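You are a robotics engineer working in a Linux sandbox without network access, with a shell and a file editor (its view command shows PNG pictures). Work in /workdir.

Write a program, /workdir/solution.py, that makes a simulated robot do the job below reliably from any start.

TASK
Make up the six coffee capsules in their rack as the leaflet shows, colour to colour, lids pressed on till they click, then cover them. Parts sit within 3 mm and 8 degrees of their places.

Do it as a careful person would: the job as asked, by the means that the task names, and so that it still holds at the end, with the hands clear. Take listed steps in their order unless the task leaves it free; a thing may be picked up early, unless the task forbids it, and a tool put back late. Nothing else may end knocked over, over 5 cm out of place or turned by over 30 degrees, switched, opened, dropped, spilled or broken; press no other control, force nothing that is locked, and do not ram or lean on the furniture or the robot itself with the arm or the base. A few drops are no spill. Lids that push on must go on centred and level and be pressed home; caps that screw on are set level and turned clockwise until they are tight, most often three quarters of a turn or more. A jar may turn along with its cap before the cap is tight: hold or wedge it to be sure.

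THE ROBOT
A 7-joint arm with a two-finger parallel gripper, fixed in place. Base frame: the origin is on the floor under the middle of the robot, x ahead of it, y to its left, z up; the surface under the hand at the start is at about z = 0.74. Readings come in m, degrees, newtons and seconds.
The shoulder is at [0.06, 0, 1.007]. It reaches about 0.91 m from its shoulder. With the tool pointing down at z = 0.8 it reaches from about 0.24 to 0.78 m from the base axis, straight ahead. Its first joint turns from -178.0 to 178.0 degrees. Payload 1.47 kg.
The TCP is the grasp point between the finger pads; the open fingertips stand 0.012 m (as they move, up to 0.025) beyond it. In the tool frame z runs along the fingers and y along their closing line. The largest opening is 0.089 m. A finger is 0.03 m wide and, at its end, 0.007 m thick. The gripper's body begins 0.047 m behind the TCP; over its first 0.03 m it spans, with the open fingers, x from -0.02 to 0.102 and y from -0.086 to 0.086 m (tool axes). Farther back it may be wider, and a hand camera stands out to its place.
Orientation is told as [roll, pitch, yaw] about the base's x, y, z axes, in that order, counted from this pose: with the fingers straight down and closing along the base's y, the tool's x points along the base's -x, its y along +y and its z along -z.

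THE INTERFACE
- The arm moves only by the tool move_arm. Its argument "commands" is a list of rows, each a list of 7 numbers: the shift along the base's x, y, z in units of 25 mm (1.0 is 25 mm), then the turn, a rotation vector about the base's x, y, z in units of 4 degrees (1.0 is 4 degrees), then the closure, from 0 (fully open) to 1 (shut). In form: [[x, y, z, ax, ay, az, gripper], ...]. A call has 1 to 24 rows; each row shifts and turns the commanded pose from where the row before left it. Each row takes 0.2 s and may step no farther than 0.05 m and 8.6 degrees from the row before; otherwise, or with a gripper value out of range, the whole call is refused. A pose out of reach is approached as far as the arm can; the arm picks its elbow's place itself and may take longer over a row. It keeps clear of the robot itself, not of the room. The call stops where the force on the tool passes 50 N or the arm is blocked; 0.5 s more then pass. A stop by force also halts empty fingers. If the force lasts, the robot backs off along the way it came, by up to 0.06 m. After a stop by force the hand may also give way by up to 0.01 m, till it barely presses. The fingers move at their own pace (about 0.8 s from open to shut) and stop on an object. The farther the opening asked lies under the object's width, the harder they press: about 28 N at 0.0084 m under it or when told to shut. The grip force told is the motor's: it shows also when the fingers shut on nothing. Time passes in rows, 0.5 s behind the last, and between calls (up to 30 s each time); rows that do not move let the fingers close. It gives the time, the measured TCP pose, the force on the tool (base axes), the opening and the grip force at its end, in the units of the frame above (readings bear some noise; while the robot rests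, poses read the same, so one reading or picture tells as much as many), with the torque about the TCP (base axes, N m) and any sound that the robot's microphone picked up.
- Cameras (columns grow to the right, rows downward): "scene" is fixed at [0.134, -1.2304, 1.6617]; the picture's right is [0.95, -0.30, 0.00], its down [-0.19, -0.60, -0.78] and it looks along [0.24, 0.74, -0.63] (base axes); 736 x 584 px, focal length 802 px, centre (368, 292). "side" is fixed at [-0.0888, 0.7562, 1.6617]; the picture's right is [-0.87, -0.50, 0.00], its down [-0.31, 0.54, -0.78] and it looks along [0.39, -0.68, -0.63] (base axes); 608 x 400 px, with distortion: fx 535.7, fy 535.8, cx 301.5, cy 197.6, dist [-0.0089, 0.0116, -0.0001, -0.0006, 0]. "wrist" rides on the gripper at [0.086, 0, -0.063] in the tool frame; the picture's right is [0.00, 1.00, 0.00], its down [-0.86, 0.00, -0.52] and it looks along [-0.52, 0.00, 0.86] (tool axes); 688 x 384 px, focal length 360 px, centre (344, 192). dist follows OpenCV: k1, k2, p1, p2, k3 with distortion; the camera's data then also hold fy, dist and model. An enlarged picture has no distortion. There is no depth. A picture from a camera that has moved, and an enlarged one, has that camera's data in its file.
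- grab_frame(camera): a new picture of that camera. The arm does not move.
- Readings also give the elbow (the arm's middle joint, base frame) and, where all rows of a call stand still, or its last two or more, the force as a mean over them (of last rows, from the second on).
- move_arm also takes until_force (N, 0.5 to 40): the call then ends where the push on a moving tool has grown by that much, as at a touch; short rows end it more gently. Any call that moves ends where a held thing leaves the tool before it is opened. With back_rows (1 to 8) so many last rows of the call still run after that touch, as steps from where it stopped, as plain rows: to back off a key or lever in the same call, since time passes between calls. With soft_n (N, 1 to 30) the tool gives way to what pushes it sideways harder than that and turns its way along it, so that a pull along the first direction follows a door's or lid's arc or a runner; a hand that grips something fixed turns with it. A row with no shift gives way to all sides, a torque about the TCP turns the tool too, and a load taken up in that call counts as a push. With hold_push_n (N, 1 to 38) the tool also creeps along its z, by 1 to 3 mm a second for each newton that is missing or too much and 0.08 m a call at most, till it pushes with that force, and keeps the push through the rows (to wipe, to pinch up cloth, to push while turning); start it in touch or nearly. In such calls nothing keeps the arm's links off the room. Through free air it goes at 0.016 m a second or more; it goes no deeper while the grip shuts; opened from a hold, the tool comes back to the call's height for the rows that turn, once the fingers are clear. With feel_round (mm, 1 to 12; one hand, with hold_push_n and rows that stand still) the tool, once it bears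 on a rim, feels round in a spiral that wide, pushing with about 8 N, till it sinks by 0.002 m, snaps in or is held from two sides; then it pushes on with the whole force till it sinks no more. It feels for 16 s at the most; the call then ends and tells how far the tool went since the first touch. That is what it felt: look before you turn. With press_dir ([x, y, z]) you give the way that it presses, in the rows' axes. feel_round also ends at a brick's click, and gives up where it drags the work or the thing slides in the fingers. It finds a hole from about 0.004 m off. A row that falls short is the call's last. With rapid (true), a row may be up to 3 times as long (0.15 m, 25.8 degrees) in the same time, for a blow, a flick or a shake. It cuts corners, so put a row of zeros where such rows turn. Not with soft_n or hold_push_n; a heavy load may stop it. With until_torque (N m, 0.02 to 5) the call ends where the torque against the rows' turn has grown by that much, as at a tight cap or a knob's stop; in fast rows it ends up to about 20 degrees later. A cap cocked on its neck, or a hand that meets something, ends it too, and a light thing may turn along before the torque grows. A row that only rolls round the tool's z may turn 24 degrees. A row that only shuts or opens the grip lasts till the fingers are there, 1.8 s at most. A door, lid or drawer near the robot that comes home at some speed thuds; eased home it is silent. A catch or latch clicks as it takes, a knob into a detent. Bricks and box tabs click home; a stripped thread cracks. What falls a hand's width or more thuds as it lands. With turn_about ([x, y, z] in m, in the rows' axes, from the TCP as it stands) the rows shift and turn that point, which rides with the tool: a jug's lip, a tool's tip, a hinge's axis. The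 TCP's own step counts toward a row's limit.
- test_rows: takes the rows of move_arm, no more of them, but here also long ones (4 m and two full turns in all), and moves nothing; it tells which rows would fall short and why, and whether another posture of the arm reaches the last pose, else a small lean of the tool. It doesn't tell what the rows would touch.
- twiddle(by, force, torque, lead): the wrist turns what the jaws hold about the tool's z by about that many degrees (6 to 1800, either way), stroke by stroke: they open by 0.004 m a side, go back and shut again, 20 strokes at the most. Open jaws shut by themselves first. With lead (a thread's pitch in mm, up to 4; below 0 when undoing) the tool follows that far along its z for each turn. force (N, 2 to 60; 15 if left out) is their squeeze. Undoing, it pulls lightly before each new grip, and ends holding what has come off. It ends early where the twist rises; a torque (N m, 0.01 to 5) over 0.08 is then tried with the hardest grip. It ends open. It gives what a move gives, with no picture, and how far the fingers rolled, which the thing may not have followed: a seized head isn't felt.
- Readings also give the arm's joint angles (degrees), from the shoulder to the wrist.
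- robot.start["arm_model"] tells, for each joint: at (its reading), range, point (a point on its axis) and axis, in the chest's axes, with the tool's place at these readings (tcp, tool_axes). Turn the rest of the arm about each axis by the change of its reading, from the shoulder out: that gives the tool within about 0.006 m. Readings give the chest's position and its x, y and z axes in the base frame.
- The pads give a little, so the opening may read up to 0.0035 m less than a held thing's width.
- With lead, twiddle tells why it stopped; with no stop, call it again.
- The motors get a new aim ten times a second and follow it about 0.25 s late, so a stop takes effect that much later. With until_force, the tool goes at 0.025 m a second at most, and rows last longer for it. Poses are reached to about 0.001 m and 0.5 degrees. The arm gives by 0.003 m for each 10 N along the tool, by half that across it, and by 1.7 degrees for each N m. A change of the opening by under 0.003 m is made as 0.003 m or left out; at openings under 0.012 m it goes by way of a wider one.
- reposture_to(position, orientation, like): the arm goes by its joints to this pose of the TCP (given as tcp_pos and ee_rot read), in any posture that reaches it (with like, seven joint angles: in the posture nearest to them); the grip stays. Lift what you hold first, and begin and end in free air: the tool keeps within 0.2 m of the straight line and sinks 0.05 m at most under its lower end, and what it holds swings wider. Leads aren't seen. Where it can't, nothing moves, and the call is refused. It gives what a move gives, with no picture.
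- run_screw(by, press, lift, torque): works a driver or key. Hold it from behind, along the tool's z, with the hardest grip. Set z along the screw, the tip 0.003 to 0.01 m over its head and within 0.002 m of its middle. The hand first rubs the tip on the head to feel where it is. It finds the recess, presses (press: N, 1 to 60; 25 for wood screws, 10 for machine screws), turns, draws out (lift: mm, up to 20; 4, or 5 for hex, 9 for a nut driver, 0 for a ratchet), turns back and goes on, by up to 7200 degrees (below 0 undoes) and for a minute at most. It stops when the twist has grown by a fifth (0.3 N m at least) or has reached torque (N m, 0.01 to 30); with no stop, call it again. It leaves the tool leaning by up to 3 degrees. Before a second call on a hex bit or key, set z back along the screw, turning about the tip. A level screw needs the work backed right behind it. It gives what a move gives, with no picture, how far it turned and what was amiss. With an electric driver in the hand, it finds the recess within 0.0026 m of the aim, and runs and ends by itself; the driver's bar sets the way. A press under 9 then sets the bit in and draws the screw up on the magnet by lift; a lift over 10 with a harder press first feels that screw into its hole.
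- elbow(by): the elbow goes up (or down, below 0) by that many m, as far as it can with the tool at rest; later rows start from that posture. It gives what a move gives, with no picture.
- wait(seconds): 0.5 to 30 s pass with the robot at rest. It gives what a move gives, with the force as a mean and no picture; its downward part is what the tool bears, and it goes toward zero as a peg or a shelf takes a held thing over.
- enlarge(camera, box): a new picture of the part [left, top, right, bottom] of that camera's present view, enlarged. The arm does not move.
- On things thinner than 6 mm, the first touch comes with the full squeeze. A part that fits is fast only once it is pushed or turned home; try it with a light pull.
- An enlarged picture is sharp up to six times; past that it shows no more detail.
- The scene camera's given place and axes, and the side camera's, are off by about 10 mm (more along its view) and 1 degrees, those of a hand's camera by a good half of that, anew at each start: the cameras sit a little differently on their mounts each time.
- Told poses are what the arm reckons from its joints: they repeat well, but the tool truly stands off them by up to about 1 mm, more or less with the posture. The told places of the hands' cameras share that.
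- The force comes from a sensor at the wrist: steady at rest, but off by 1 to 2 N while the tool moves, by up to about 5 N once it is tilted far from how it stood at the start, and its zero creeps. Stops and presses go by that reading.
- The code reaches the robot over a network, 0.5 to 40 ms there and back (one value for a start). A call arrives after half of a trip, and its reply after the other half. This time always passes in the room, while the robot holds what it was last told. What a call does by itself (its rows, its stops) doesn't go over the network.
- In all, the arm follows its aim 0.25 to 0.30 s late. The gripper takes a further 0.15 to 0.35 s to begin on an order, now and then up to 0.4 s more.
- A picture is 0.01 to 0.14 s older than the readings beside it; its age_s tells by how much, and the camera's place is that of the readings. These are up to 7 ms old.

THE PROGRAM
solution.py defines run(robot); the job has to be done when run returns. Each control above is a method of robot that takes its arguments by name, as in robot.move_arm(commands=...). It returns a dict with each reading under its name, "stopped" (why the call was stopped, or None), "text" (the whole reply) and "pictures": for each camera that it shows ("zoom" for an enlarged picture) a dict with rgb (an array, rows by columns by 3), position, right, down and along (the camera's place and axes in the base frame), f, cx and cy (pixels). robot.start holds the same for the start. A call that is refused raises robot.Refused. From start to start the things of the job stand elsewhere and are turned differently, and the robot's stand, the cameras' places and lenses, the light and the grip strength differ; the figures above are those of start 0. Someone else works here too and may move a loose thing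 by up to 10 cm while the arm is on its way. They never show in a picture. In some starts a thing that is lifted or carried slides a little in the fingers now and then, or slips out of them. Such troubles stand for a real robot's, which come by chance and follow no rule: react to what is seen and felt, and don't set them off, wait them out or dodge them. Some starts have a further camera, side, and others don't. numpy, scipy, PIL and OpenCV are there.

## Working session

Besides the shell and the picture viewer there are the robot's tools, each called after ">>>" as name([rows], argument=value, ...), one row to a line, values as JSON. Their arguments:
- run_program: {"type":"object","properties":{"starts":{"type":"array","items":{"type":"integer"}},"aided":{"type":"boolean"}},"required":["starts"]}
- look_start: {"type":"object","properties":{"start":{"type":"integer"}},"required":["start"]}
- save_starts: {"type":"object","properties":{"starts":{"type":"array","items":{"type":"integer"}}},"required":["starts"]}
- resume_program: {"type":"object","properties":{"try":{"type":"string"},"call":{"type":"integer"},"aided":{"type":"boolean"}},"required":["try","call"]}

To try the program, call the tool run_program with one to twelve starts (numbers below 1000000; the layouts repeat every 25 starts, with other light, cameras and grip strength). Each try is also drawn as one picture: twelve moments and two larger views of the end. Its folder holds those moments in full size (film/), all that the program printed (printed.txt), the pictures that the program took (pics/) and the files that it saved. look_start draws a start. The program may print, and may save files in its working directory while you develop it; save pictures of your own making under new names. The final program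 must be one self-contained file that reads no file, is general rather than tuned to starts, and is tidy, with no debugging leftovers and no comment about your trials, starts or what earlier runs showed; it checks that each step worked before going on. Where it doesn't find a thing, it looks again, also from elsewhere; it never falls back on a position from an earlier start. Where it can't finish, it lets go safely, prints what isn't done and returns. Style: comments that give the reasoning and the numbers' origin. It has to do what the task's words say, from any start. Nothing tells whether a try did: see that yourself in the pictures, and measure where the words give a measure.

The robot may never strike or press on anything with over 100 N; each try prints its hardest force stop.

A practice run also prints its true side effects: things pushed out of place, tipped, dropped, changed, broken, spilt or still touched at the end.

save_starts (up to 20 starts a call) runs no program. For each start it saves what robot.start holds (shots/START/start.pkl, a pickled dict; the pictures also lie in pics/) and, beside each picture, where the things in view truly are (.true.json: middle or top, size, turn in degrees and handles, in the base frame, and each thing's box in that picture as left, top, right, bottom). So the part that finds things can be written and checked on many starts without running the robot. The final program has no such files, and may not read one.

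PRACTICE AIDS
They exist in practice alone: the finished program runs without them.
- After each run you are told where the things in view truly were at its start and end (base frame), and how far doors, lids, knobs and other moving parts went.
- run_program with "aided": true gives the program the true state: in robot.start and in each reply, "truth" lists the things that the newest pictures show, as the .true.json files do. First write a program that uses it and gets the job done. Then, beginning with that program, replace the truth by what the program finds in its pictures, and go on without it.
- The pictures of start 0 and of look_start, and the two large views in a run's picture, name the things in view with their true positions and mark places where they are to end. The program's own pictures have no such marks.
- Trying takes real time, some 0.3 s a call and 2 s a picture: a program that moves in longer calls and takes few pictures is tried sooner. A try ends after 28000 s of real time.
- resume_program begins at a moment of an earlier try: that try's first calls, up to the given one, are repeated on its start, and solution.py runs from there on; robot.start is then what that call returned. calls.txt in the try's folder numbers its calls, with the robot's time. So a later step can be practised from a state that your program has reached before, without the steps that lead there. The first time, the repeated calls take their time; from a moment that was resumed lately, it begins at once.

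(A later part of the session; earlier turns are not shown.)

>>> run_program(starts=[12,13,14,15,16,17,18,19,20,21,22,23])

```text
start 12: the program ran to its end; ended at 525 s after 430 calls; force stops 0; side effects: none; picture: runs/035_start12/film.png
truly, at the start (base frame, m): red capsule cup middle [0.414, 0.006, 0.753], turned -74.0 degrees; red coffee pad middle [0.631, 0.27, 0.749], turned 22.0 degrees; red capsule cup middle [0.715, 0.12, 0.753], turned 2.0 degrees; red coffee pad middle [0.496, 0.245, 0.749], turned -102.0 degrees; gold capsule cup middle [0.367, 0.095, 0.753], turned 10.0 degrees; gold coffee pad middle [0.426, 0.128, 0.749], turned 75.0 degrees; gold capsule cup middle [0.487, 0.061, 0.753], turned 2.0 degrees; gold coffee pad middle [0.308, 0.088, 0.749], turned -90.0 degrees; teal capsule cup middle [0.321, -0.011, 0.753], turned -139.0 degrees; teal coffee pad middle [0.364, -0.171, 0.749], turned -19.0 degrees; teal capsule cup middle [0.628, -0.014, 0.753], turned 20.0 degrees; teal coffee pad middle [0.492, 0.314, 0.749], turned 78.0 degrees; clear cover middle [0.591, -0.406, 0.769], turned -119.0 degrees; red capsule lid middle [0.633, -0.202, 0.745], turned 105.0 degrees; red capsule lid middle [0.324, -0.257, 0.745], turned 61.0 degrees; gold capsule lid middle [0.427, -0.378, 0.745], turned 76.0 degrees
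truly, at the end (base frame, m): red capsule cup middle [0.525, -0.084, 0.763], turned -86.0 degrees; red coffee pad middle [0.465, -0.084, 0.763], turned -18.0 degrees; red capsule cup middle [0.465, -0.084, 0.763], turned -20.0 degrees; red coffee pad middle [0.525, -0.084, 0.763], turned -139.0 degrees; gold capsule cup middle [0.525, -0.149, 0.763], turned -25.0 degrees; gold coffee pad middle [0.465, -0.149, 0.763], turned 37.0 degrees; gold capsule cup middle [0.465, -0.15, 0.763], turned -26.0 degrees; gold coffee pad middle [0.524, -0.149, 0.763], turned -125.0 degrees; teal capsule cup middle [0.525, -0.216, 0.763], turned -157.0 degrees; teal coffee pad middle [0.524, -0.216, 0.763], turned -9.0 degrees; teal capsule cup middle [0.466, -0.217, 0.763], turned -9.0 degrees; teal coffee pad middle [0.467, -0.217, 0.763], turned 16.0 degrees; clear cover middle [0.495, -0.15, 0.779], turned -90.0 degrees; red capsule lid middle [0.465, -0.084, 0.775], turned 113.0 degrees; red capsule lid middle [0.525, -0.084, 0.775], turned 95.0 degrees; gold capsule lid middle [0.465, -0.15, 0.775], turned 102.0 degrees
Setback: the arm stopped on its way (stopped in row 6: the held thing left the tool; the commanded pose is now the measured one).
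Done: six cups, pads and clicked lids are in the rack, under the cover.

start 13: the program ran to its end; ended at 552 s after 439 calls; force stops 0; side effects: none; picture: runs/035_start13/film.png
truly, at the start (base frame, m): red capsule cup middle [0.365, 0.293, 0.753], turned 78.0 degrees; red coffee pad middle [0.376, 0.216, 0.749], turned -118.0 degrees; red capsule cup middle [0.559, 0.128, 0.753], turned 167.0 degrees; red coffee pad middle [0.367, -0.202, 0.749], turned 74.0 degrees; gold capsule cup middle [0.631, 0.202, 0.753], turned -123.0 degrees; gold coffee pad middle [0.577, -0.006, 0.749], turned 65.0 degrees; gold capsule cup middle [0.44, 0.102, 0.753], turned 119.0 degrees; gold coffee pad middle [0.345, 0.066, 0.749], turned -73.0 degrees; teal capsule cup middle [0.643, -0.088, 0.753], turned 145.0 degrees; teal coffee pad middle [0.323, 0.203, 0.749], turned 169.0 degrees; teal capsule cup middle [0.553, 0.286, 0.753], turned 131.0 degrees; teal coffee pad middle [0.641, -0.026, 0.749], turned -38.0 degrees; clear cover middle [0.612, -0.496, 0.769], turned -111.0 degrees; red capsule lid middle [0.619, -0.16, 0.745], turned 43.0 degrees; red capsule lid middle [0.43, -0.501, 0.745], turned -55.0 degrees; gold capsule lid middle [0.393, -0.576, 0.745], turned 63.0 degrees
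truly, at the end (base frame, m): red capsule cup middle [0.526, -0.085, 0.763], turned 34.0 degrees; red coffee pad middle [0.465, -0.085, 0.763], turned -159.0 degrees; red capsule cup middle [0.465, -0.084, 0.763], turned 141.0 degrees; red coffee pad middle [0.525, -0.085, 0.763], turned 96.0 degrees; gold capsule cup middle [0.466, -0.151, 0.763], turned -163.0 degrees; gold coffee pad middle [0.466, -0.15, 0.763], turned 59.0 degrees; gold capsule cup middle [0.525, -0.15, 0.763], turned 86.0 degrees; gold coffee pad middle [0.525, -0.15, 0.763], turned -102.0 degrees; teal capsule cup middle [0.465, -0.216, 0.763], turned 126.0 degrees; teal coffee pad middle [0.524, -0.215, 0.763], turned 106.0 degrees; teal capsule cup middle [0.524, -0.216, 0.763], turned 77.0 degrees; teal coffee pad middle [0.464, -0.215, 0.763], turned -60.0 degrees; clear cover middle [0.495, -0.15, 0.779], turned -90.0 degrees; red capsule lid middle [0.526, -0.085, 0.775], turned 49.0 degrees; red capsule lid middle [0.465, -0.084, 0.775], turned -13.0 degrees; gold capsule lid middle [0.466, -0.151, 0.775], turned 103.0 degrees
Setback: the fingers missed the red cup.
Done: six cups, pads and clicked lids are in the rack, under the cover.

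start 14: the program ran to its end; ended at 535 s after 434 calls; force stops 0; side effects: none; picture: runs/035_start14/film.png
truly, at the start (base frame, m): red capsule cup middle [0.288, 0.368, 0.753], turned -79.0 degrees; red coffee pad middle [0.409, 0.463, 0.749], turned 148.0 degrees; red capsule cup middle [0.262, 0.496, 0.753], turned 26.0 degrees; red coffee pad middle [0.305, 0.551, 0.749], turned 140.0 degrees; gold capsule cup middle [0.443, 0.148, 0.753], turned 144.0 degrees; gold coffee pad middle [0.174, 0.394, 0.749], turned 19.0 degrees; gold capsule cup middle [0.134, 0.585, 0.753], turned 140.0 degrees; gold coffee pad middle [0.226, 0.248, 0.749], turned 105.0 degrees; teal capsule cup middle [0.356, 0.194, 0.753], turned -75.0 degrees; teal coffee pad middle [0.394, 0.111, 0.749], turned -95.0 degrees; teal capsule cup middle [0.13, 0.663, 0.753], turned 53.0 degrees; teal coffee pad middle [0.381, 0.597, 0.749], turned 78.0 degrees; clear cover middle [0.702, 0.118, 0.769], turned -99.0 degrees; red capsule lid middle [0.549, 0.017, 0.745], turned -119.0 degrees; red capsule lid middle [0.318, 0.255, 0.745], turned 90.0 degrees; gold capsule lid middle [0.443, 0.057, 0.745], turned 171.0 degrees
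truly, at the end (base frame, m): red capsule cup middle [0.431, 0.382, 0.763], turned -89.0 degrees; red coffee pad middle [0.43, 0.382, 0.763], turned 88.0 degrees; red capsule cup middle [0.388, 0.339, 0.763], turned 3.0 degrees; red coffee pad middle [0.388, 0.34, 0.763], turned 124.0 degrees; gold capsule cup middle [0.478, 0.336, 0.763], turned 161.0 degrees; gold coffee pad middle [0.434, 0.293, 0.763], turned -21.0 degrees; gold capsule cup middle [0.435, 0.293, 0.763], turned 96.0 degrees; gold coffee pad middle [0.478, 0.336, 0.763], turned 87.0 degrees; teal capsule cup middle [0.525, 0.29, 0.763], turned -75.0 degrees; teal coffee pad middle [0.525, 0.289, 0.763], turned -82.0 degrees; teal capsule cup middle [0.481, 0.246, 0.763], turned 0.0 degrees; teal coffee pad middle [0.481, 0.247, 0.763], turned 42.0 degrees; clear cover middle [0.457, 0.314, 0.779], turned -45.0 degrees; red capsule lid middle [0.388, 0.339, 0.775], turned -75.0 degrees; red capsule lid middle [0.431, 0.382, 0.775], turned 91.0 degrees; gold capsule lid middle [0.478, 0.336, 0.775], turned -170.0 degrees
Setback: the fingers missed the gold lid.
Done: six cups, pads and clicked lids are in the rack, under the cover.

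start 15: the program ran to its end; ended at 525 s after 431 calls; force stops 0; side effects: none; picture: runs/035_start15/film.png
truly, at the start (base frame, m): red capsule cup middle [0.303, -0.198, 0.753], turned 108.0 degrees; red coffee pad middle [0.381, 0.162, 0.749], turned 168.0 degrees; red capsule cup middle [0.475, 0.236, 0.753], turned -96.0 degrees; red coffee pad middle [0.685, 0.248, 0.749], turned -89.0 degrees; gold capsule cup middle [0.481, 0.098, 0.753], turned -63.0 degrees; gold coffee pad middle [0.313, 0.233, 0.749], turned -123.0 degrees; gold capsule cup middle [0.599, 0.067, 0.753], turned 109.0 degrees; gold coffee pad middle [0.426, 0.283, 0.749], turned 87.0 degrees; teal capsule cup middle [0.607, -0.243, 0.753], turned -23.0 degrees; teal coffee pad middle [0.301, -0.021, 0.749], turned 9.0 degrees; teal capsule cup middle [0.657, -0.125, 0.753], turned -30.0 degrees; teal coffee pad middle [0.687, 0.081, 0.749], turned -122.0 degrees; clear cover middle [0.573, -0.462, 0.769], turned 1.0 degrees; red capsule lid middle [0.419, -0.542, 0.745], turned -38.0 degrees; red capsule lid middle [0.301, -0.083, 0.745], turned 72.0 degrees; gold capsule lid middle [0.463, -0.357, 0.745], turned -86.0 degrees
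truly, at the end (base frame, m): red capsule cup middle [0.525, -0.034, 0.763], turned 136.0 degrees; red coffee pad middle [0.525, -0.035, 0.763], turned 141.0 degrees; red capsule cup middle [0.465, -0.035, 0.763], turned -130.0 degrees; red coffee pad middle [0.465, -0.035, 0.763], turned -115.0 degrees; gold capsule cup middle [0.526, -0.1, 0.763], turned -88.0 degrees; gold coffee pad middle [0.525, -0.1, 0.763], turned 179.0 degrees; gold capsule cup middle [0.466, -0.1, 0.763], turned 89.0 degrees; gold coffee pad middle [0.466, -0.101, 0.763], turned 38.0 degrees; teal capsule cup middle [0.525, -0.166, 0.763], turned -17.0 degrees; teal coffee pad middle [0.524, -0.166, 0.763], turned -8.0 degrees; teal capsule cup middle [0.466, -0.166, 0.763], turned 0.0 degrees; teal coffee pad middle [0.465, -0.167, 0.763], turned -146.0 degrees; clear cover middle [0.495, -0.1, 0.779], turned 91.0 degrees; red capsule lid middle [0.465, -0.035, 0.775], turned -16.0 degrees; red capsule lid middle [0.525, -0.034, 0.775], turned 87.0 degrees; gold capsule lid middle [0.466, -0.1, 0.775], turned -59.0 degrees
Setback: the fingers missed the red cup.
Done: six cups, pads and clicked lids are in the rack, under the cover.

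start 16: the program ran to its end; ended at 566 s after 465 calls; force stops 0; side effects: none; picture: runs/035_start16/film.png
truly, at the start (base frame, m): red capsule cup middle [0.469, 0.228, 0.753], turned 89.0 degrees; red coffee pad middle [0.473, 0.318, 0.749], turned -68.0 degrees; red capsule cup middle [0.268, -0.053, 0.753], turned -28.0 degrees; red coffee pad middle [0.252, -0.137, 0.749], turned 37.0 degrees; gold capsule cup middle [0.393, 0.032, 0.753], turned -79.0 degrees; gold coffee pad middle [0.299, -0.19, 0.749], turned -57.0 degrees; gold capsule cup middle [0.311, 0.022, 0.753], turned 126.0 degrees; gold coffee pad middle [0.622, -0.203, 0.749], turned 121.0 degrees; teal capsule cup middle [0.498, 0.019, 0.753], turned -94.0 degrees; teal coffee pad middle [0.629, 0.266, 0.749], turned -160.0 degrees; teal capsule cup middle [0.536, 0.101, 0.753], turned -172.0 degrees; teal coffee pad middle [0.279, 0.176, 0.749], turned 99.0 degrees; clear cover middle [0.549, -0.481, 0.769], turned 105.0 degrees; red capsule lid middle [0.372, -0.316, 0.745], turned -79.0 degrees; red capsule lid middle [0.298, -0.412, 0.745], turned 112.0 degrees; gold capsule lid middle [0.437, -0.299, 0.745], turned -169.0 degrees
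truly, at the end (base frame, m): red capsule cup middle [0.416, -0.085, 0.763], turned 47.0 degrees; red coffee pad middle [0.417, -0.084, 0.763], turned -116.0 degrees; red capsule cup middle [0.476, -0.084, 0.763], turned -26.0 degrees; red coffee pad middle [0.475, -0.085, 0.763], turned 65.0 degrees; gold capsule cup middle [0.415, -0.15, 0.763], turned -105.0 degrees; gold coffee pad middle [0.475, -0.15, 0.763], turned -84.0 degrees; gold capsule cup middle [0.476, -0.151, 0.763], turned 102.0 degrees; gold coffee pad middle [0.415, -0.151, 0.763], turned 147.0 degrees; teal capsule cup middle [0.475, -0.216, 0.763], turned -125.0 degrees; teal capsule cup middle [0.415, -0.216, 0.763], turned 140.0 degrees; teal coffee pad middle [0.475, -0.216, 0.763], turned 21.0 degrees; clear cover middle [0.445, -0.151, 0.779], turned 90.0 degrees; red capsule lid middle [0.476, -0.084, 0.775], turned -55.0 degrees; red capsule lid middle [0.416, -0.085, 0.775], turned 155.0 degrees; gold capsule lid middle [0.476, -0.151, 0.775], turned -131.0 degrees; gold capsule lid middle [0.415, -0.15, 0.775], turned 55.0 degrees
Setback: the fingers missed the red cup.
Setback: the arm stopped on its way (stopped in row 16: the held thing left the tool; the commanded pose is now the measured one).
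Setback: the arm stopped on its way (stopped in row 8: the held thing left the tool; the commanded pose is now the measured one).
Done: six cups, pads and clicked lids are in the rack, under the cover.

start 17: the program ran to its end; ended at 536 s after 427 calls; force stops 0; side effects: none; picture: runs/035_start17/film.png
truly, at the start (base frame, m): red capsule cup middle [0.363, 0.541, 0.753], turned 136.0 degrees; red coffee pad middle [0.287, 0.305, 0.749], turned -14.0 degrees; red capsule cup middle [0.198, 0.317, 0.753], turned -69.0 degrees; red coffee pad middle [0.284, 0.587, 0.749], turned -162.0 degrees; gold capsule cup middle [0.072, 0.504, 0.753], turned 11.0 degrees; gold coffee pad middle [0.149, 0.601, 0.749], turned -80.0 degrees; gold capsule cup middle [0.212, 0.499, 0.753], turned 117.0 degrees; gold coffee pad middle [0.032, 0.574, 0.749], turned 30.0 degrees; teal capsule cup middle [0.278, 0.46, 0.753], turned -166.0 degrees; teal coffee pad middle [0.217, 0.395, 0.749], turned 168.0 degrees; teal capsule cup middle [0.111, 0.389, 0.753], turned 148.0 degrees; teal coffee pad middle [0.228, 0.632, 0.749], turned 51.0 degrees; clear cover middle [0.68, 0.241, 0.769], turned 141.0 degrees; red capsule lid middle [0.361, 0.179, 0.745], turned 67.0 degrees; red capsule lid middle [0.465, 0.147, 0.745], turned -94.0 degrees; gold capsule lid middle [0.499, 0.005, 0.745], turned -164.0 degrees
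truly, at the end (base frame, m): red capsule cup middle [0.354, 0.376, 0.763], turned 126.0 degrees; red coffee pad middle [0.395, 0.417, 0.763], turned -18.0 degrees; red capsule cup middle [0.395, 0.417, 0.763], turned -84.0 degrees; red coffee pad middle [0.353, 0.377, 0.763], turned 172.0 degrees; gold capsule cup middle [0.442, 0.372, 0.763], turned -33.0 degrees; gold coffee pad middle [0.399, 0.327, 0.763], turned -118.0 degrees; gold capsule cup middle [0.4, 0.328, 0.763], turned 88.0 degrees; teal capsule cup middle [0.447, 0.282, 0.763], turned 173.0 degrees; teal coffee pad middle [0.488, 0.325, 0.763], turned 140.0 degrees; teal capsule cup middle [0.488, 0.324, 0.763], turned 103.0 degrees; teal coffee pad middle [0.448, 0.282, 0.763], turned 13.0 degrees; clear cover middle [0.421, 0.35, 0.779], turned 135.0 degrees; red capsule lid middle [0.395, 0.417, 0.775], turned 88.0 degrees; red capsule lid middle [0.354, 0.376, 0.775], turned -62.0 degrees; gold capsule lid middle [0.442, 0.372, 0.775], turned -121.0 degrees; gold capsule lid middle [0.4, 0.328, 0.775], turned 161.0 degrees
Done: six cups, pads and clicked lids are in the rack, under the cover.

start 18: the program ran to its end; ended at 965 s after 726 calls; force stops 0; side effects: none; picture: runs/035_start18/film.png
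truly, at the start (base frame, m): red capsule cup middle [0.297, -0.117, 0.753], turned -3.0 degrees; red coffee pad middle [0.39, 0.033, 0.749], turned 172.0 degrees; red capsule cup middle [0.278, 0.083, 0.753], turned 111.0 degrees; red coffee pad middle [0.45, 0.114, 0.749], turned -71.0 degrees; gold capsule cup middle [0.44, 0.0, 0.753], turned 17.0 degrees; gold coffee pad middle [0.319, 0.142, 0.749], turned -104.0 degrees; gold capsule cup middle [0.584, 0.108, 0.753], turned -53.0 degrees; gold coffee pad middle [0.339, 0.064, 0.749], turned 11.0 degrees; teal capsule cup middle [0.311, -0.254, 0.753], turned 98.0 degrees; teal coffee pad middle [0.593, -0.037, 0.749], turned 144.0 degrees; teal capsule cup middle [0.321, -0.06, 0.753], turned 154.0 degrees; teal coffee pad middle [0.346, 0.015, 0.749], turned 91.0 degrees; clear cover middle [0.575, -0.56, 0.769], turned -71.0 degrees; red capsule lid middle [0.65, -0.253, 0.745], turned -78.0 degrees; red capsule lid middle [0.304, -0.413, 0.745], turned -21.0 degrees; gold capsule lid middle [0.398, -0.642, 0.745], turned 106.0 degrees
truly, at the end (base frame, m): red capsule cup middle [0.465, -0.134, 0.763], turned 40.0 degrees; red coffee pad middle [0.526, -0.134, 0.763], turned 153.0 degrees; red capsule cup middle [0.526, -0.135, 0.763], turned 74.0 degrees; red coffee pad middle [0.465, -0.135, 0.763], turned -105.0 degrees; gold capsule cup middle [0.525, -0.2, 0.763], turned -6.0 degrees; gold coffee pad middle [0.467, -0.2, 0.763], turned -157.0 degrees; gold capsule cup middle [0.466, -0.201, 0.763], turned -90.0 degrees; gold coffee pad middle [0.524, -0.201, 0.763], turned -26.0 degrees; teal capsule cup middle [0.465, -0.266, 0.763], turned 110.0 degrees; teal coffee pad middle [0.465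, -0.265, 0.763], turned 112.0 degrees; teal capsule cup middle [0.525, -0.266, 0.763], turned 131.0 degrees; teal coffee pad middle [0.525, -0.266, 0.763], turned 0.0 degrees; clear cover middle [0.496, -0.2, 0.779], turned -90.0 degrees; red capsule lid middle [0.465, -0.134, 0.775], turned -94.0 degrees; red capsule lid middle [0.526, -0.135, 0.775], turned 22.0 degrees; gold capsule lid middle [0.466, -0.201, 0.775], turned 127.0 degrees
Setback: the arm stopped on its way (stopped in row 5: the held thing left the tool; the commanded pose is now the measured one).
Setback: the arm stopped on its way (stopped in row 9: the held thing left the tool; the commanded pose is now the measured one).
Setback: the fingers missed the gold lid.
Setback: the fingers missed the gold lid.
Setback: the fingers missed the gold lid.
Setback: the fingers missed the gold lid.
Setback: the fingers missed the gold lid.
Setback: the fingers missed the gold lid.
Setback: the fingers missed the gold lid.
Setback: the fingers missed the gold lid.
Done: six cups, pads and clicked lids are in the rack, under the cover.

start 19: the program ran to its end; ended at 560 s after 443 calls; force stops 0; side effects: none; picture: runs/035_start19/film.png
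truly, at the start (base frame, m): red capsule cup middle [0.572, 0.484, 0.753], turned -104.0 degrees; red coffee pad middle [0.388, 0.552, 0.749], turned 119.0 degrees; red capsule cup middle [0.319, 0.496, 0.753], turned -93.0 degrees; red coffee pad middle [0.099, 0.4, 0.749], turned 44.0 degrees; gold capsule cup middle [0.158, 0.497, 0.753], turned -76.0 degrees; gold coffee pad middle [0.493, 0.135, 0.749], turned 88.0 degrees; gold capsule cup middle [0.169, 0.608, 0.753], turned -88.0 degrees; gold coffee pad middle [0.272, 0.663, 0.749], turned -85.0 degrees; teal capsule cup middle [0.223, 0.309, 0.753], turned -82.0 degrees; teal coffee pad middle [0.266, 0.349, 0.749], turned 102.0 degrees; teal capsule cup middle [0.416, 0.659, 0.753], turned 80.0 degrees; teal coffee pad middle [0.056, 0.56, 0.749], turned -70.0 degrees; clear cover middle [0.696, 0.209, 0.769], turned 21.0 degrees; red capsule lid middle [0.433, 0.154, 0.745], turned 142.0 degrees; red capsule lid middle [0.458, 0.088, 0.745], turned 126.0 degrees; gold capsule lid middle [0.526, 0.026, 0.745], turned -64.0 degrees
truly, at the end (base frame, m): red capsule cup middle [0.389, 0.341, 0.763], turned -61.0 degrees; red coffee pad middle [0.389, 0.34, 0.763], turned 102.0 degrees; red capsule cup middle [0.431, 0.383, 0.763], turned -109.0 degrees; red coffee pad middle [0.431, 0.384, 0.763], turned 9.0 degrees; gold capsule cup middle [0.477, 0.336, 0.763], turned -117.0 degrees; gold coffee pad middle [0.477, 0.336, 0.763], turned 109.0 degrees; gold capsule cup middle [0.436, 0.294, 0.763], turned -127.0 degrees; gold coffee pad middle [0.436, 0.293, 0.763], turned -115.0 degrees; teal capsule cup middle [0.524, 0.289, 0.763], turned -112.0 degrees; teal coffee pad middle [0.525, 0.288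, 0.763], turned 74.0 degrees; teal capsule cup middle [0.481, 0.246, 0.763], turned 31.0 degrees; teal coffee pad middle [0.481, 0.245, 0.763], turned -132.0 degrees; clear cover middle [0.456, 0.315, 0.779], turned -45.0 degrees; red capsule lid middle [0.431, 0.383, 0.775], turned 166.0 degrees; red capsule lid middle [0.389, 0.341, 0.775], turned 160.0 degrees; gold capsule lid middle [0.477, 0.336, 0.775], turned -27.0 degrees
Done: six cups, pads and clicked lids are in the rack, under the cover.

start 20: the program ran to its end; ended at 599 s after 470 calls; force stops 0; side effects: none; picture: runs/035_start20/film.png
truly, at the start (base frame, m): red capsule cup middle [0.582, 0.45, 0.753], turned -162.0 degrees; red coffee pad middle [0.148, 0.466, 0.749], turned -28.0 degrees; red capsule cup middle [0.169, 0.406, 0.753], turned -110.0 degrees; red coffee pad middle [0.299, 0.398, 0.749], turned -68.0 degrees; gold capsule cup middle [0.432, 0.591, 0.753], turned -166.0 degrees; gold coffee pad middle [0.388, 0.708, 0.749], turned 9.0 degrees; gold capsule cup middle [0.472, 0.712, 0.753], turned 155.0 degrees; gold coffee pad middle [0.351, 0.244, 0.749], turned 84.0 degrees; teal capsule cup middle [0.497, 0.533, 0.753], turned -102.0 degrees; teal coffee pad middle [0.226, 0.356, 0.749], turned 98.0 degrees; teal capsule cup middle [0.211, 0.559, 0.753], turned -44.0 degrees; teal coffee pad middle [0.273, 0.535, 0.749], turned 89.0 degrees; clear cover middle [0.807, 0.146, 0.769], turned 2.0 degrees; red capsule lid middle [0.609, 0.102, 0.745], turned -95.0 degrees; red capsule lid middle [0.609, 0.25, 0.745], turned -76.0 degrees; gold capsule lid middle [0.627, -0.032, 0.745], turned 67.0 degrees
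truly, at the end (base frame, m): red capsule cup middle [0.424, 0.376, 0.763], turned -156.0 degrees; red coffee pad middle [0.424, 0.376, 0.763], turned -57.0 degrees; red capsule cup middle [0.466, 0.417, 0.763], turned -140.0 degrees; red coffee pad middle [0.467, 0.417, 0.763], turned -80.0 degrees; gold capsule cup middle [0.513, 0.371, 0.763], turned 176.0 degrees; gold coffee pad middle [0.471, 0.329, 0.763], turned -16.0 degrees; gold capsule cup middle [0.471, 0.329, 0.763], turned 104.0 degrees; gold coffee pad middle [0.513, 0.37, 0.763], turned 87.0 degrees; teal capsule cup middle [0.517, 0.282, 0.763], turned -122.0 degrees; teal coffee pad middle [0.559, 0.325, 0.763], turned 66.0 degrees; teal capsule cup middle [0.559, 0.324, 0.763], turned -84.0 degrees; clear cover middle [0.493, 0.349, 0.779], turned -45.0 degrees; red capsule lid middle [0.466, 0.417, 0.775], turned -59.0 degrees; red capsule lid middle [0.424, 0.376, 0.775], turned -1.0 degrees; gold capsule lid middle [0.471, 0.329, 0.775], turned 109.0 degrees; gold capsule lid middle [0.513, 0.371, 0.775], turned 13.0 degrees
Done: six cups, pads and clicked lids are in the rack, under the cover.

start 21: the program ran to its end; ended at 599 s after 470 calls; force stops 0; side effects: none; picture: runs/035_start21/film.png
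truly, at the start (base frame, m): red capsule cup middle [0.382, 0.449, 0.753], turned 179.0 degrees; red coffee pad middle [0.483, 0.545, 0.749], turned -2.0 degrees; red capsule cup middle [0.316, 0.307, 0.753], turned -86.0 degrees; red coffee pad middle [0.55, 0.672, 0.749], turned -163.0 degrees; gold capsule cup middle [0.243, 0.609, 0.753], turned 156.0 degrees; gold coffee pad middle [0.33, 0.227, 0.749], turned 103.0 degrees; gold capsule cup middle [0.232, 0.404, 0.753], turned -141.0 degrees; gold coffee pad middle [0.256, 0.464, 0.749], turned 114.0 degrees; teal capsule cup middle [0.176, 0.543, 0.753], turned 8.0 degrees; teal coffee pad middle [0.055, 0.528, 0.749], turned -85.0 degrees; teal capsule cup middle [0.32, 0.545, 0.753], turned 154.0 degrees; teal coffee pad middle [0.401, 0.592, 0.749], turned 84.0 degrees; clear cover middle [0.644, 0.145, 0.769], turned -149.0 degrees; red capsule lid middle [0.826, 0.08, 0.745], turned -169.0 degrees; red capsule lid middle [0.473, 0.176, 0.745], turned 113.0 degrees; gold capsule lid middle [0.563, 0.015, 0.745], turned -133.0 degrees
truly, at the end (base frame, m): red capsule cup middle [0.423, 0.375, 0.763], turned -180.0 degrees; red coffee pad middle [0.465, 0.418, 0.763], turned -12.0 degrees; red capsule cup middle [0.466, 0.417, 0.763], turned -90.0 degrees; gold capsule cup middle [0.47, 0.328, 0.763], turned 122.0 degrees; gold coffee pad middle [0.513, 0.371, 0.763], turned 101.0 degrees; gold capsule cup middle [0.512, 0.371, 0.763], turned -171.0 degrees; gold coffee pad middle [0.47, 0.327, 0.763], turned 87.0 degrees; teal capsule cup middle [0.559, 0.324, 0.763], turned -37.0 degrees; teal coffee pad middle [0.558, 0.324, 0.763], turned -140.0 degrees; teal capsule cup middle [0.517,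 0.283, 0.763], turned 123.0 degrees; teal coffee pad middle [0.518, 0.282, 0.763], turned 58.0 degrees; clear cover middle [0.491, 0.35, 0.779], turned -45.0 degrees; red capsule lid middle [0.423, 0.375, 0.775], turned -129.0 degrees; red capsule lid middle [0.466, 0.417, 0.775], turned 136.0 degrees; gold capsule lid middle [0.47, 0.328, 0.775], turned -115.0 degrees; gold capsule lid middle [0.512, 0.371, 0.775], turned -89.0 degrees
Done: six cups, pads and clicked lids are in the rack, under the cover.

start 22: the program ran to its end; ended at 579 s after 452 calls; force stops 0; side effects: none; picture: runs/035_start22/film.png
truly, at the start (base frame, m): red capsule cup middle [0.212, 0.504, 0.753], turned 35.0 degrees; red coffee pad middle [0.144, 0.347, 0.749], turned 175.0 degrees; red capsule cup middle [0.599, 0.422, 0.753], turned -139.0 degrees; red coffee pad middle [0.315, 0.156, 0.749], turned 162.0 degrees; gold capsule cup middle [0.252, 0.417, 0.753], turned 133.0 degrees; gold coffee pad middle [0.283, 0.593, 0.749], turned 60.0 degrees; gold capsule cup middle [0.391, 0.351, 0.753], turned -2.0 degrees; gold coffee pad middle [0.462, 0.396, 0.749], turned 103.0 degrees; teal capsule cup middle [0.118, 0.522, 0.753], turned -51.0 degrees; teal coffee pad middle [0.345, 0.219, 0.749], turned 122.0 degrees; teal capsule cup middle [0.417, 0.451, 0.753], turned -131.0 degrees; teal coffee pad middle [0.309, 0.495, 0.749], turned -124.0 degrees; clear cover middle [0.766, 0.116, 0.769], turned 33.0 degrees; red capsule lid middle [0.652, -0.096, 0.745], turned -123.0 degrees; red capsule lid middle [0.574, 0.072, 0.745], turned -116.0 degrees; gold capsule lid middle [0.862, -0.019, 0.745], turned 44.0 degrees
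truly, at the end (base frame, m): red capsule cup middle [0.501, 0.311, 0.763], turned -5.0 degrees; red coffee pad middle [0.46, 0.27, 0.763], turned 136.0 degrees; red capsule cup middle [0.46, 0.27, 0.763], turned 176.0 degrees; red coffee pad middle [0.501, 0.311, 0.763], turned 163.0 degrees; gold capsule cup middle [0.549, 0.265, 0.763], turned 97.0 degrees; gold coffee pad middle [0.507, 0.224, 0.763], turned 15.0 degrees; gold capsule cup middle [0.507, 0.223, 0.763], turned -21.0 degrees; gold coffee pad middle [0.549, 0.265, 0.763], turned 84.0 degrees; teal capsule cup middle [0.595, 0.218, 0.763], turned -114.0 degrees; teal coffee pad middle [0.595, 0.218, 0.763], turned 104.0 degrees; teal capsule cup middle [0.553, 0.176, 0.763], turned -164.0 degrees; teal coffee pad middle [0.553, 0.175, 0.763], turned -172.0 degrees; clear cover middle [0.528, 0.243, 0.779], turned 135.0 degrees; red capsule lid middle [0.46, 0.27, 0.775], turned -77.0 degrees; red capsule lid middle [0.501, 0.311, 0.775], turned -79.0 degrees; gold capsule lid middle [0.507, 0.223, 0.775], turned 142.0 degrees
Done: six cups, pads and clicked lids are in the rack, under the cover.

start 23: the program ran to its end; ended at 519 s after 428 calls; force stops 0; side effects: none; picture: runs/035_start23/film.png
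truly, at the start (base frame, m): red capsule cup middle [0.307, 0.585, 0.753], turned -36.0 degrees; red coffee pad middle [0.385, 0.452, 0.749], turned 18.0 degrees; red capsule cup middle [0.254, 0.408, 0.753], turned -103.0 degrees; red coffee pad middle [0.417, 0.498, 0.749], turned 168.0 degrees; gold capsule cup middle [0.322, 0.262, 0.753], turned 53.0 degrees; gold coffee pad middle [0.037, 0.526, 0.749], turned 104.0 degrees; gold capsule cup middle [0.212, 0.467, 0.753], turned 4.0 degrees; gold coffee pad middle [0.393, 0.605, 0.749], turned 170.0 degrees; teal capsule cup middle [0.318, 0.494, 0.753], turned -139.0 degrees; teal coffee pad middle [0.414, 0.141, 0.749], turned 36.0 degrees; teal capsule cup middle [0.197, 0.55, 0.753], turned 163.0 degrees; teal coffee pad middle [0.282, 0.33, 0.749], turned 103.0 degrees; clear cover middle [0.79, 0.07, 0.769], turned 101.0 degrees; red capsule lid middle [0.636, 0.388, 0.745], turned -106.0 degrees; red capsule lid middle [0.454, 0.197, 0.745], turned 128.0 degrees; gold capsule lid middle [0.572, 0.03, 0.745], turned -158.0 degrees
truly, at the end (base frame, m): red capsule cup middle [0.424, 0.374, 0.763], turned -59.0 degrees; red coffee pad middle [0.466, 0.418, 0.763], turned 12.0 degrees; red capsule cup middle [0.467, 0.419, 0.763], turned -122.0 degrees; red coffee pad middle [0.424, 0.375, 0.763], turned 151.0 degrees; gold capsule cup middle [0.512, 0.371, 0.763], turned 46.0 degrees; gold coffee pad middle [0.512, 0.371, 0.763], turned 49.0 degrees; gold capsule cup middle [0.47, 0.33, 0.763], turned -29.0 degrees; gold coffee pad middle [0.471, 0.329, 0.763], turned 146.0 degrees; teal capsule cup middle [0.56, 0.325, 0.763], turned -160.0 degrees; teal coffee pad middle [0.561, 0.325, 0.763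], turned 46.0 degrees; teal capsule cup middle [0.516, 0.282, 0.763], turned 119.0 degrees; teal coffee pad middle [0.517, 0.283, 0.763], turned 79.0 degrees; clear cover middle [0.493, 0.35, 0.779], turned 135.0 degrees; red capsule lid middle [0.424, 0.374, 0.775], turned -97.0 degrees; red capsule lid middle [0.467, 0.419, 0.775], turned 148.0 degrees; gold capsule lid middle [0.47, 0.33, 0.775], turned -123.0 degrees
Setback: the arm stopped on its way (stopped in row 1: the held thing left the tool; the commanded pose is now the measured one).
Done: six cups, pads and clicked lids are in the rack, under the cover.
```

```bash
cd /workdir/dev; cp ../solution.py /workdir/dev/final_035.py; ls ../runs/035_start18 ../runs/035_start18/film; ls ../runs/035_start18/pics | wc -l; sed -n 1,6p ../runs/035_start18/calls.txt | cut -c1-200; cat ../runs/035_start18/pics/005_wrist.json | head -c 500
```

```text
../runs/035_start18:
calls.txt
film
film.png
pics
printed.txt
solution.py

../runs/035_start18/film:
00_0s.png
01_35s.png
02_74s.png
03_107s.png
04_156s.png
05_216s.png
06_339s.png
07_467s.png
08_617s.png
09_721s.png
10_849s.png
11_965s.png
318
1 1.0 s move_arm
2 2.4 s reposture_to
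3 3.5 s move_arm
4 3.5 s grab_frame
5 5.6 s move_arm
6 7.7 s move_armcat: ../runs/035_start18/pics/005_wrist.json: No such file or directory
```

View /workdir/runs/035_start18/film.png

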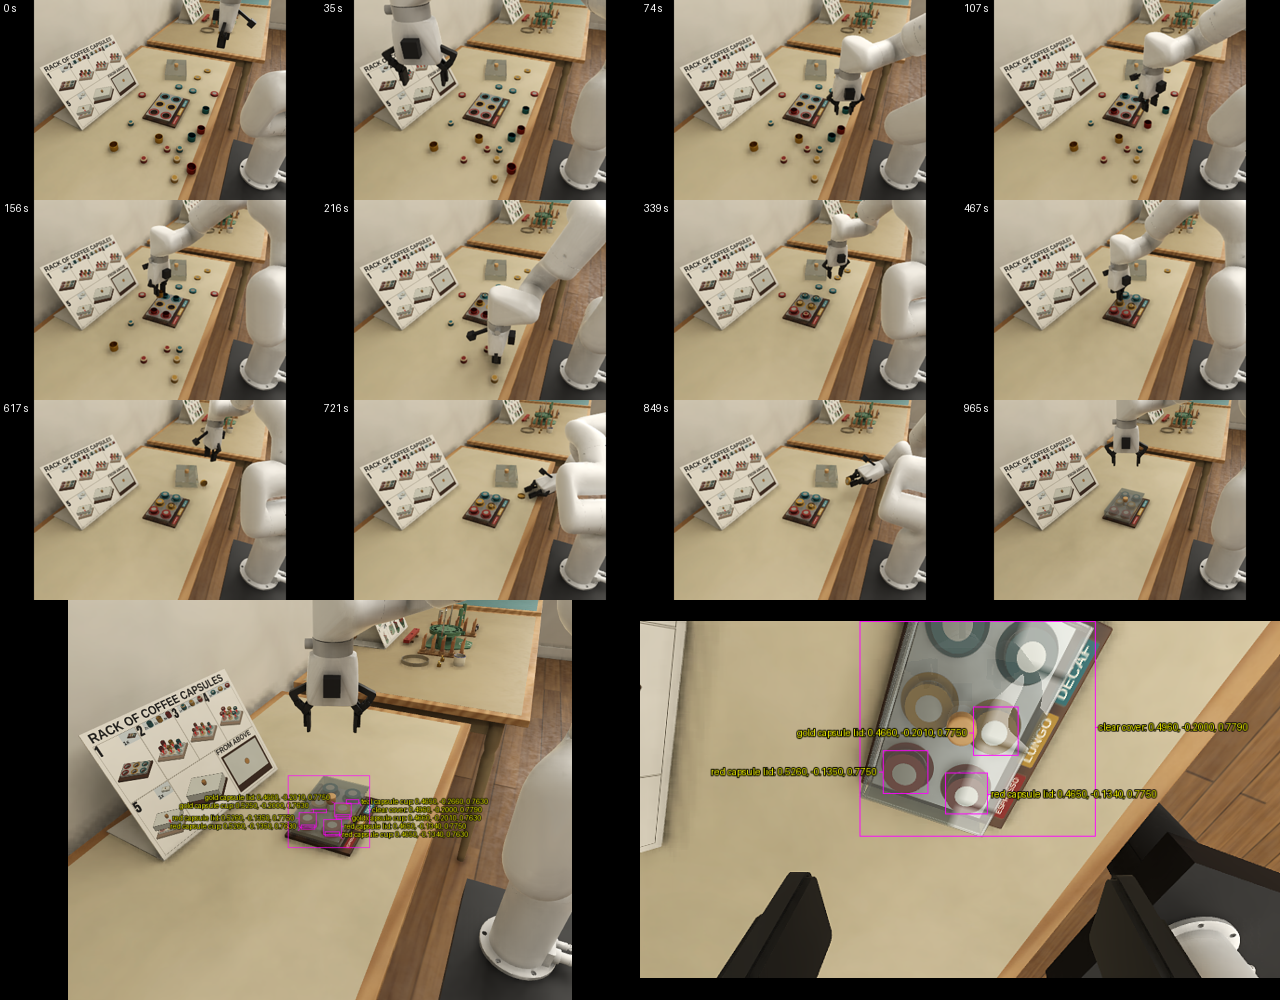

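```bash
cd /workdir; md5sum solution.py dev/final_035.py; ls runs | tail -20; ls runs/035_start16
```

```text
752cf1bf0e1c545a2220ff260aad9b71  solution.py
752cf1bf0e1c545a2220ff260aad9b71  dev/final_035.py
033_start185
033_start186
034_start150
034_start184
034_start203
034_start206
034_start208
034_start210
035_start12
035_start13
035_start14
035_start15
035_start16
035_start17
035_start18
035_start19
035_start20
035_start21
035_start22
035_start23
calls.txt
film
film.png
pics
printed.txt
solution.py
```

```bash
cd /workdir; cat runs/035_start18/printed.txt; cat dev/lib.py; wc -l dev/p*.py
```

```text
Setback: the arm stopped on its way (stopped in row 5: the held thing left the tool; the commanded pose is now the measured one).
Setback: the arm stopped on its way (stopped in row 9: the held thing left the tool; the commanded pose is now the measured one).
Setback: the fingers missed the gold lid.
Setback: the fingers missed the gold lid.
Setback: the fingers missed the gold lid.
Setback: the fingers missed the gold lid.
Setback: the fingers missed the gold lid.
Setback: the fingers missed the gold lid.
Setback: the fingers missed the gold lid.
Setback: the fingers missed the gold lid.
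Done: six cups, pads and clicked lids are in the rack, under the cover.
import pickle, json, glob, os, sys, time
from PIL import Image
_d='/workdir/dev/'
exec(''.join(open(n).read()+'\n' for n in sorted(glob.glob(_d+'p[0-6]_*.py'))))
def note(*a): pass
def picture(run,call):
    grabs=[int(l.split()[0]) for l in open(f'/workdir/runs/{run}/calls.txt') if 'grab_frame' in l]
    files=sorted(glob.glob(f'/workdir/runs/{run}/pics/*_wrist.png'),key=lambda p:int(os.path.basename(p).split('_')[0]))[1:]
    b=files[grabs.index(call)][:-4]
    j=json.load(open(b+'.json')); j['rgb']=np.array(Image.open(b+'.png').convert('RGB')); return j
def entries(run):
    out=[]
    with open(f'/workdir/runs/{run}/views.pkl','rb') as f:
        while True:
            try: e=pickle.load(f)
            except EOFError: return out
            e['run']=run
            for k in ('tool','rack','held'): e[k]=e[k] and Pose(*e[k])
            out.append(e)
def view(e): return View(picture(e['run'],e['call']),e['mount'],e['tint'],e['tool'].out([0.015,0,finger_reach(e['gap'])]))
def runs(pat): return sorted((os.path.basename(p) for p in glob.glob(f'/workdir/runs/{pat}')),key=lambda s:(s[:3],int(s.split('start')[1])))
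def crop(v,box,k,marks=(),img=None):
    im=np.asarray(v.picture['rgb'] if img is None else img)
    im=cv2.resize(np.ascontiguousarray(im[box[1]:box[3],box[0]:box[2]]),None,fx=k,fy=k,interpolation=cv2.INTER_CUBIC)
    for px,col in marks:
        for p in px: cv2.circle(im,tuple(np.round((p-box[:2])*k-.5).astype(int).tolist()),1,col,-1)
    return im
def sheet(ims,n,out='/tmp/a.png'):
    h=max(i.shape[0] for i in ims); w=max(i.shape[1] for i in ims)
    M=np.zeros((h*((len(ims)+n-1)//n),w*n,3),np.uint8)
    for k,i in enumerate(ims): M[h*(k//n):h*(k//n)+i.shape[0],w*(k%n):w*(k%n)+i.shape[1]]=i
    Image.fromarray(M).save(out)

KINDS=dict(cup=CUP,pad=PAD,lid=LID,cover=COVER)
def sort_of(name):
    w=name.split(); return KINDS[w[-1]],('wood' if w[-1]=='cover' else w[0])
def scene_of(e):
    sc=Scene(e['rack'],e['rows']); sc.table=e['table']
    for k,p in enumerate(sc.places):
        if 'filled' in e: p.filled=e['filled'][k]
        elif p.kind is not COVER: p.filled=p.kind.name in e['stacks'][int(distance(HOLES,p.spot).argmin())]
    sc.loose=[Part(KINDS[k],c,Pose(*p),s,st) for k,c,p,s,st in e.get('loose',[])]
    if e.get('leaflet'): sc.leaflet=Pose(*e['leaflet'])
    return sc
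_scene_of=scene_of
def scene_of(e):
    sc=_scene_of(e); keep=sc.loose
    sc.loose=[Part(CUP,'red',sc.rack@Pose.level(x,y,-BLOCK_TOP)) for x in(-.18,.15) for y in(-.4,.4)]; sc.mark_field(); sc.loose=keep
    return sc
  177 dev/p1_head.py
  486 dev/p2_vision.py
  144 dev/p3_hand.py
  189 dev/p4_scene.py
  184 dev/p5_stray.py
  107 dev/p6_arm.py
  653 dev/p7_job.py
 1940 total
```

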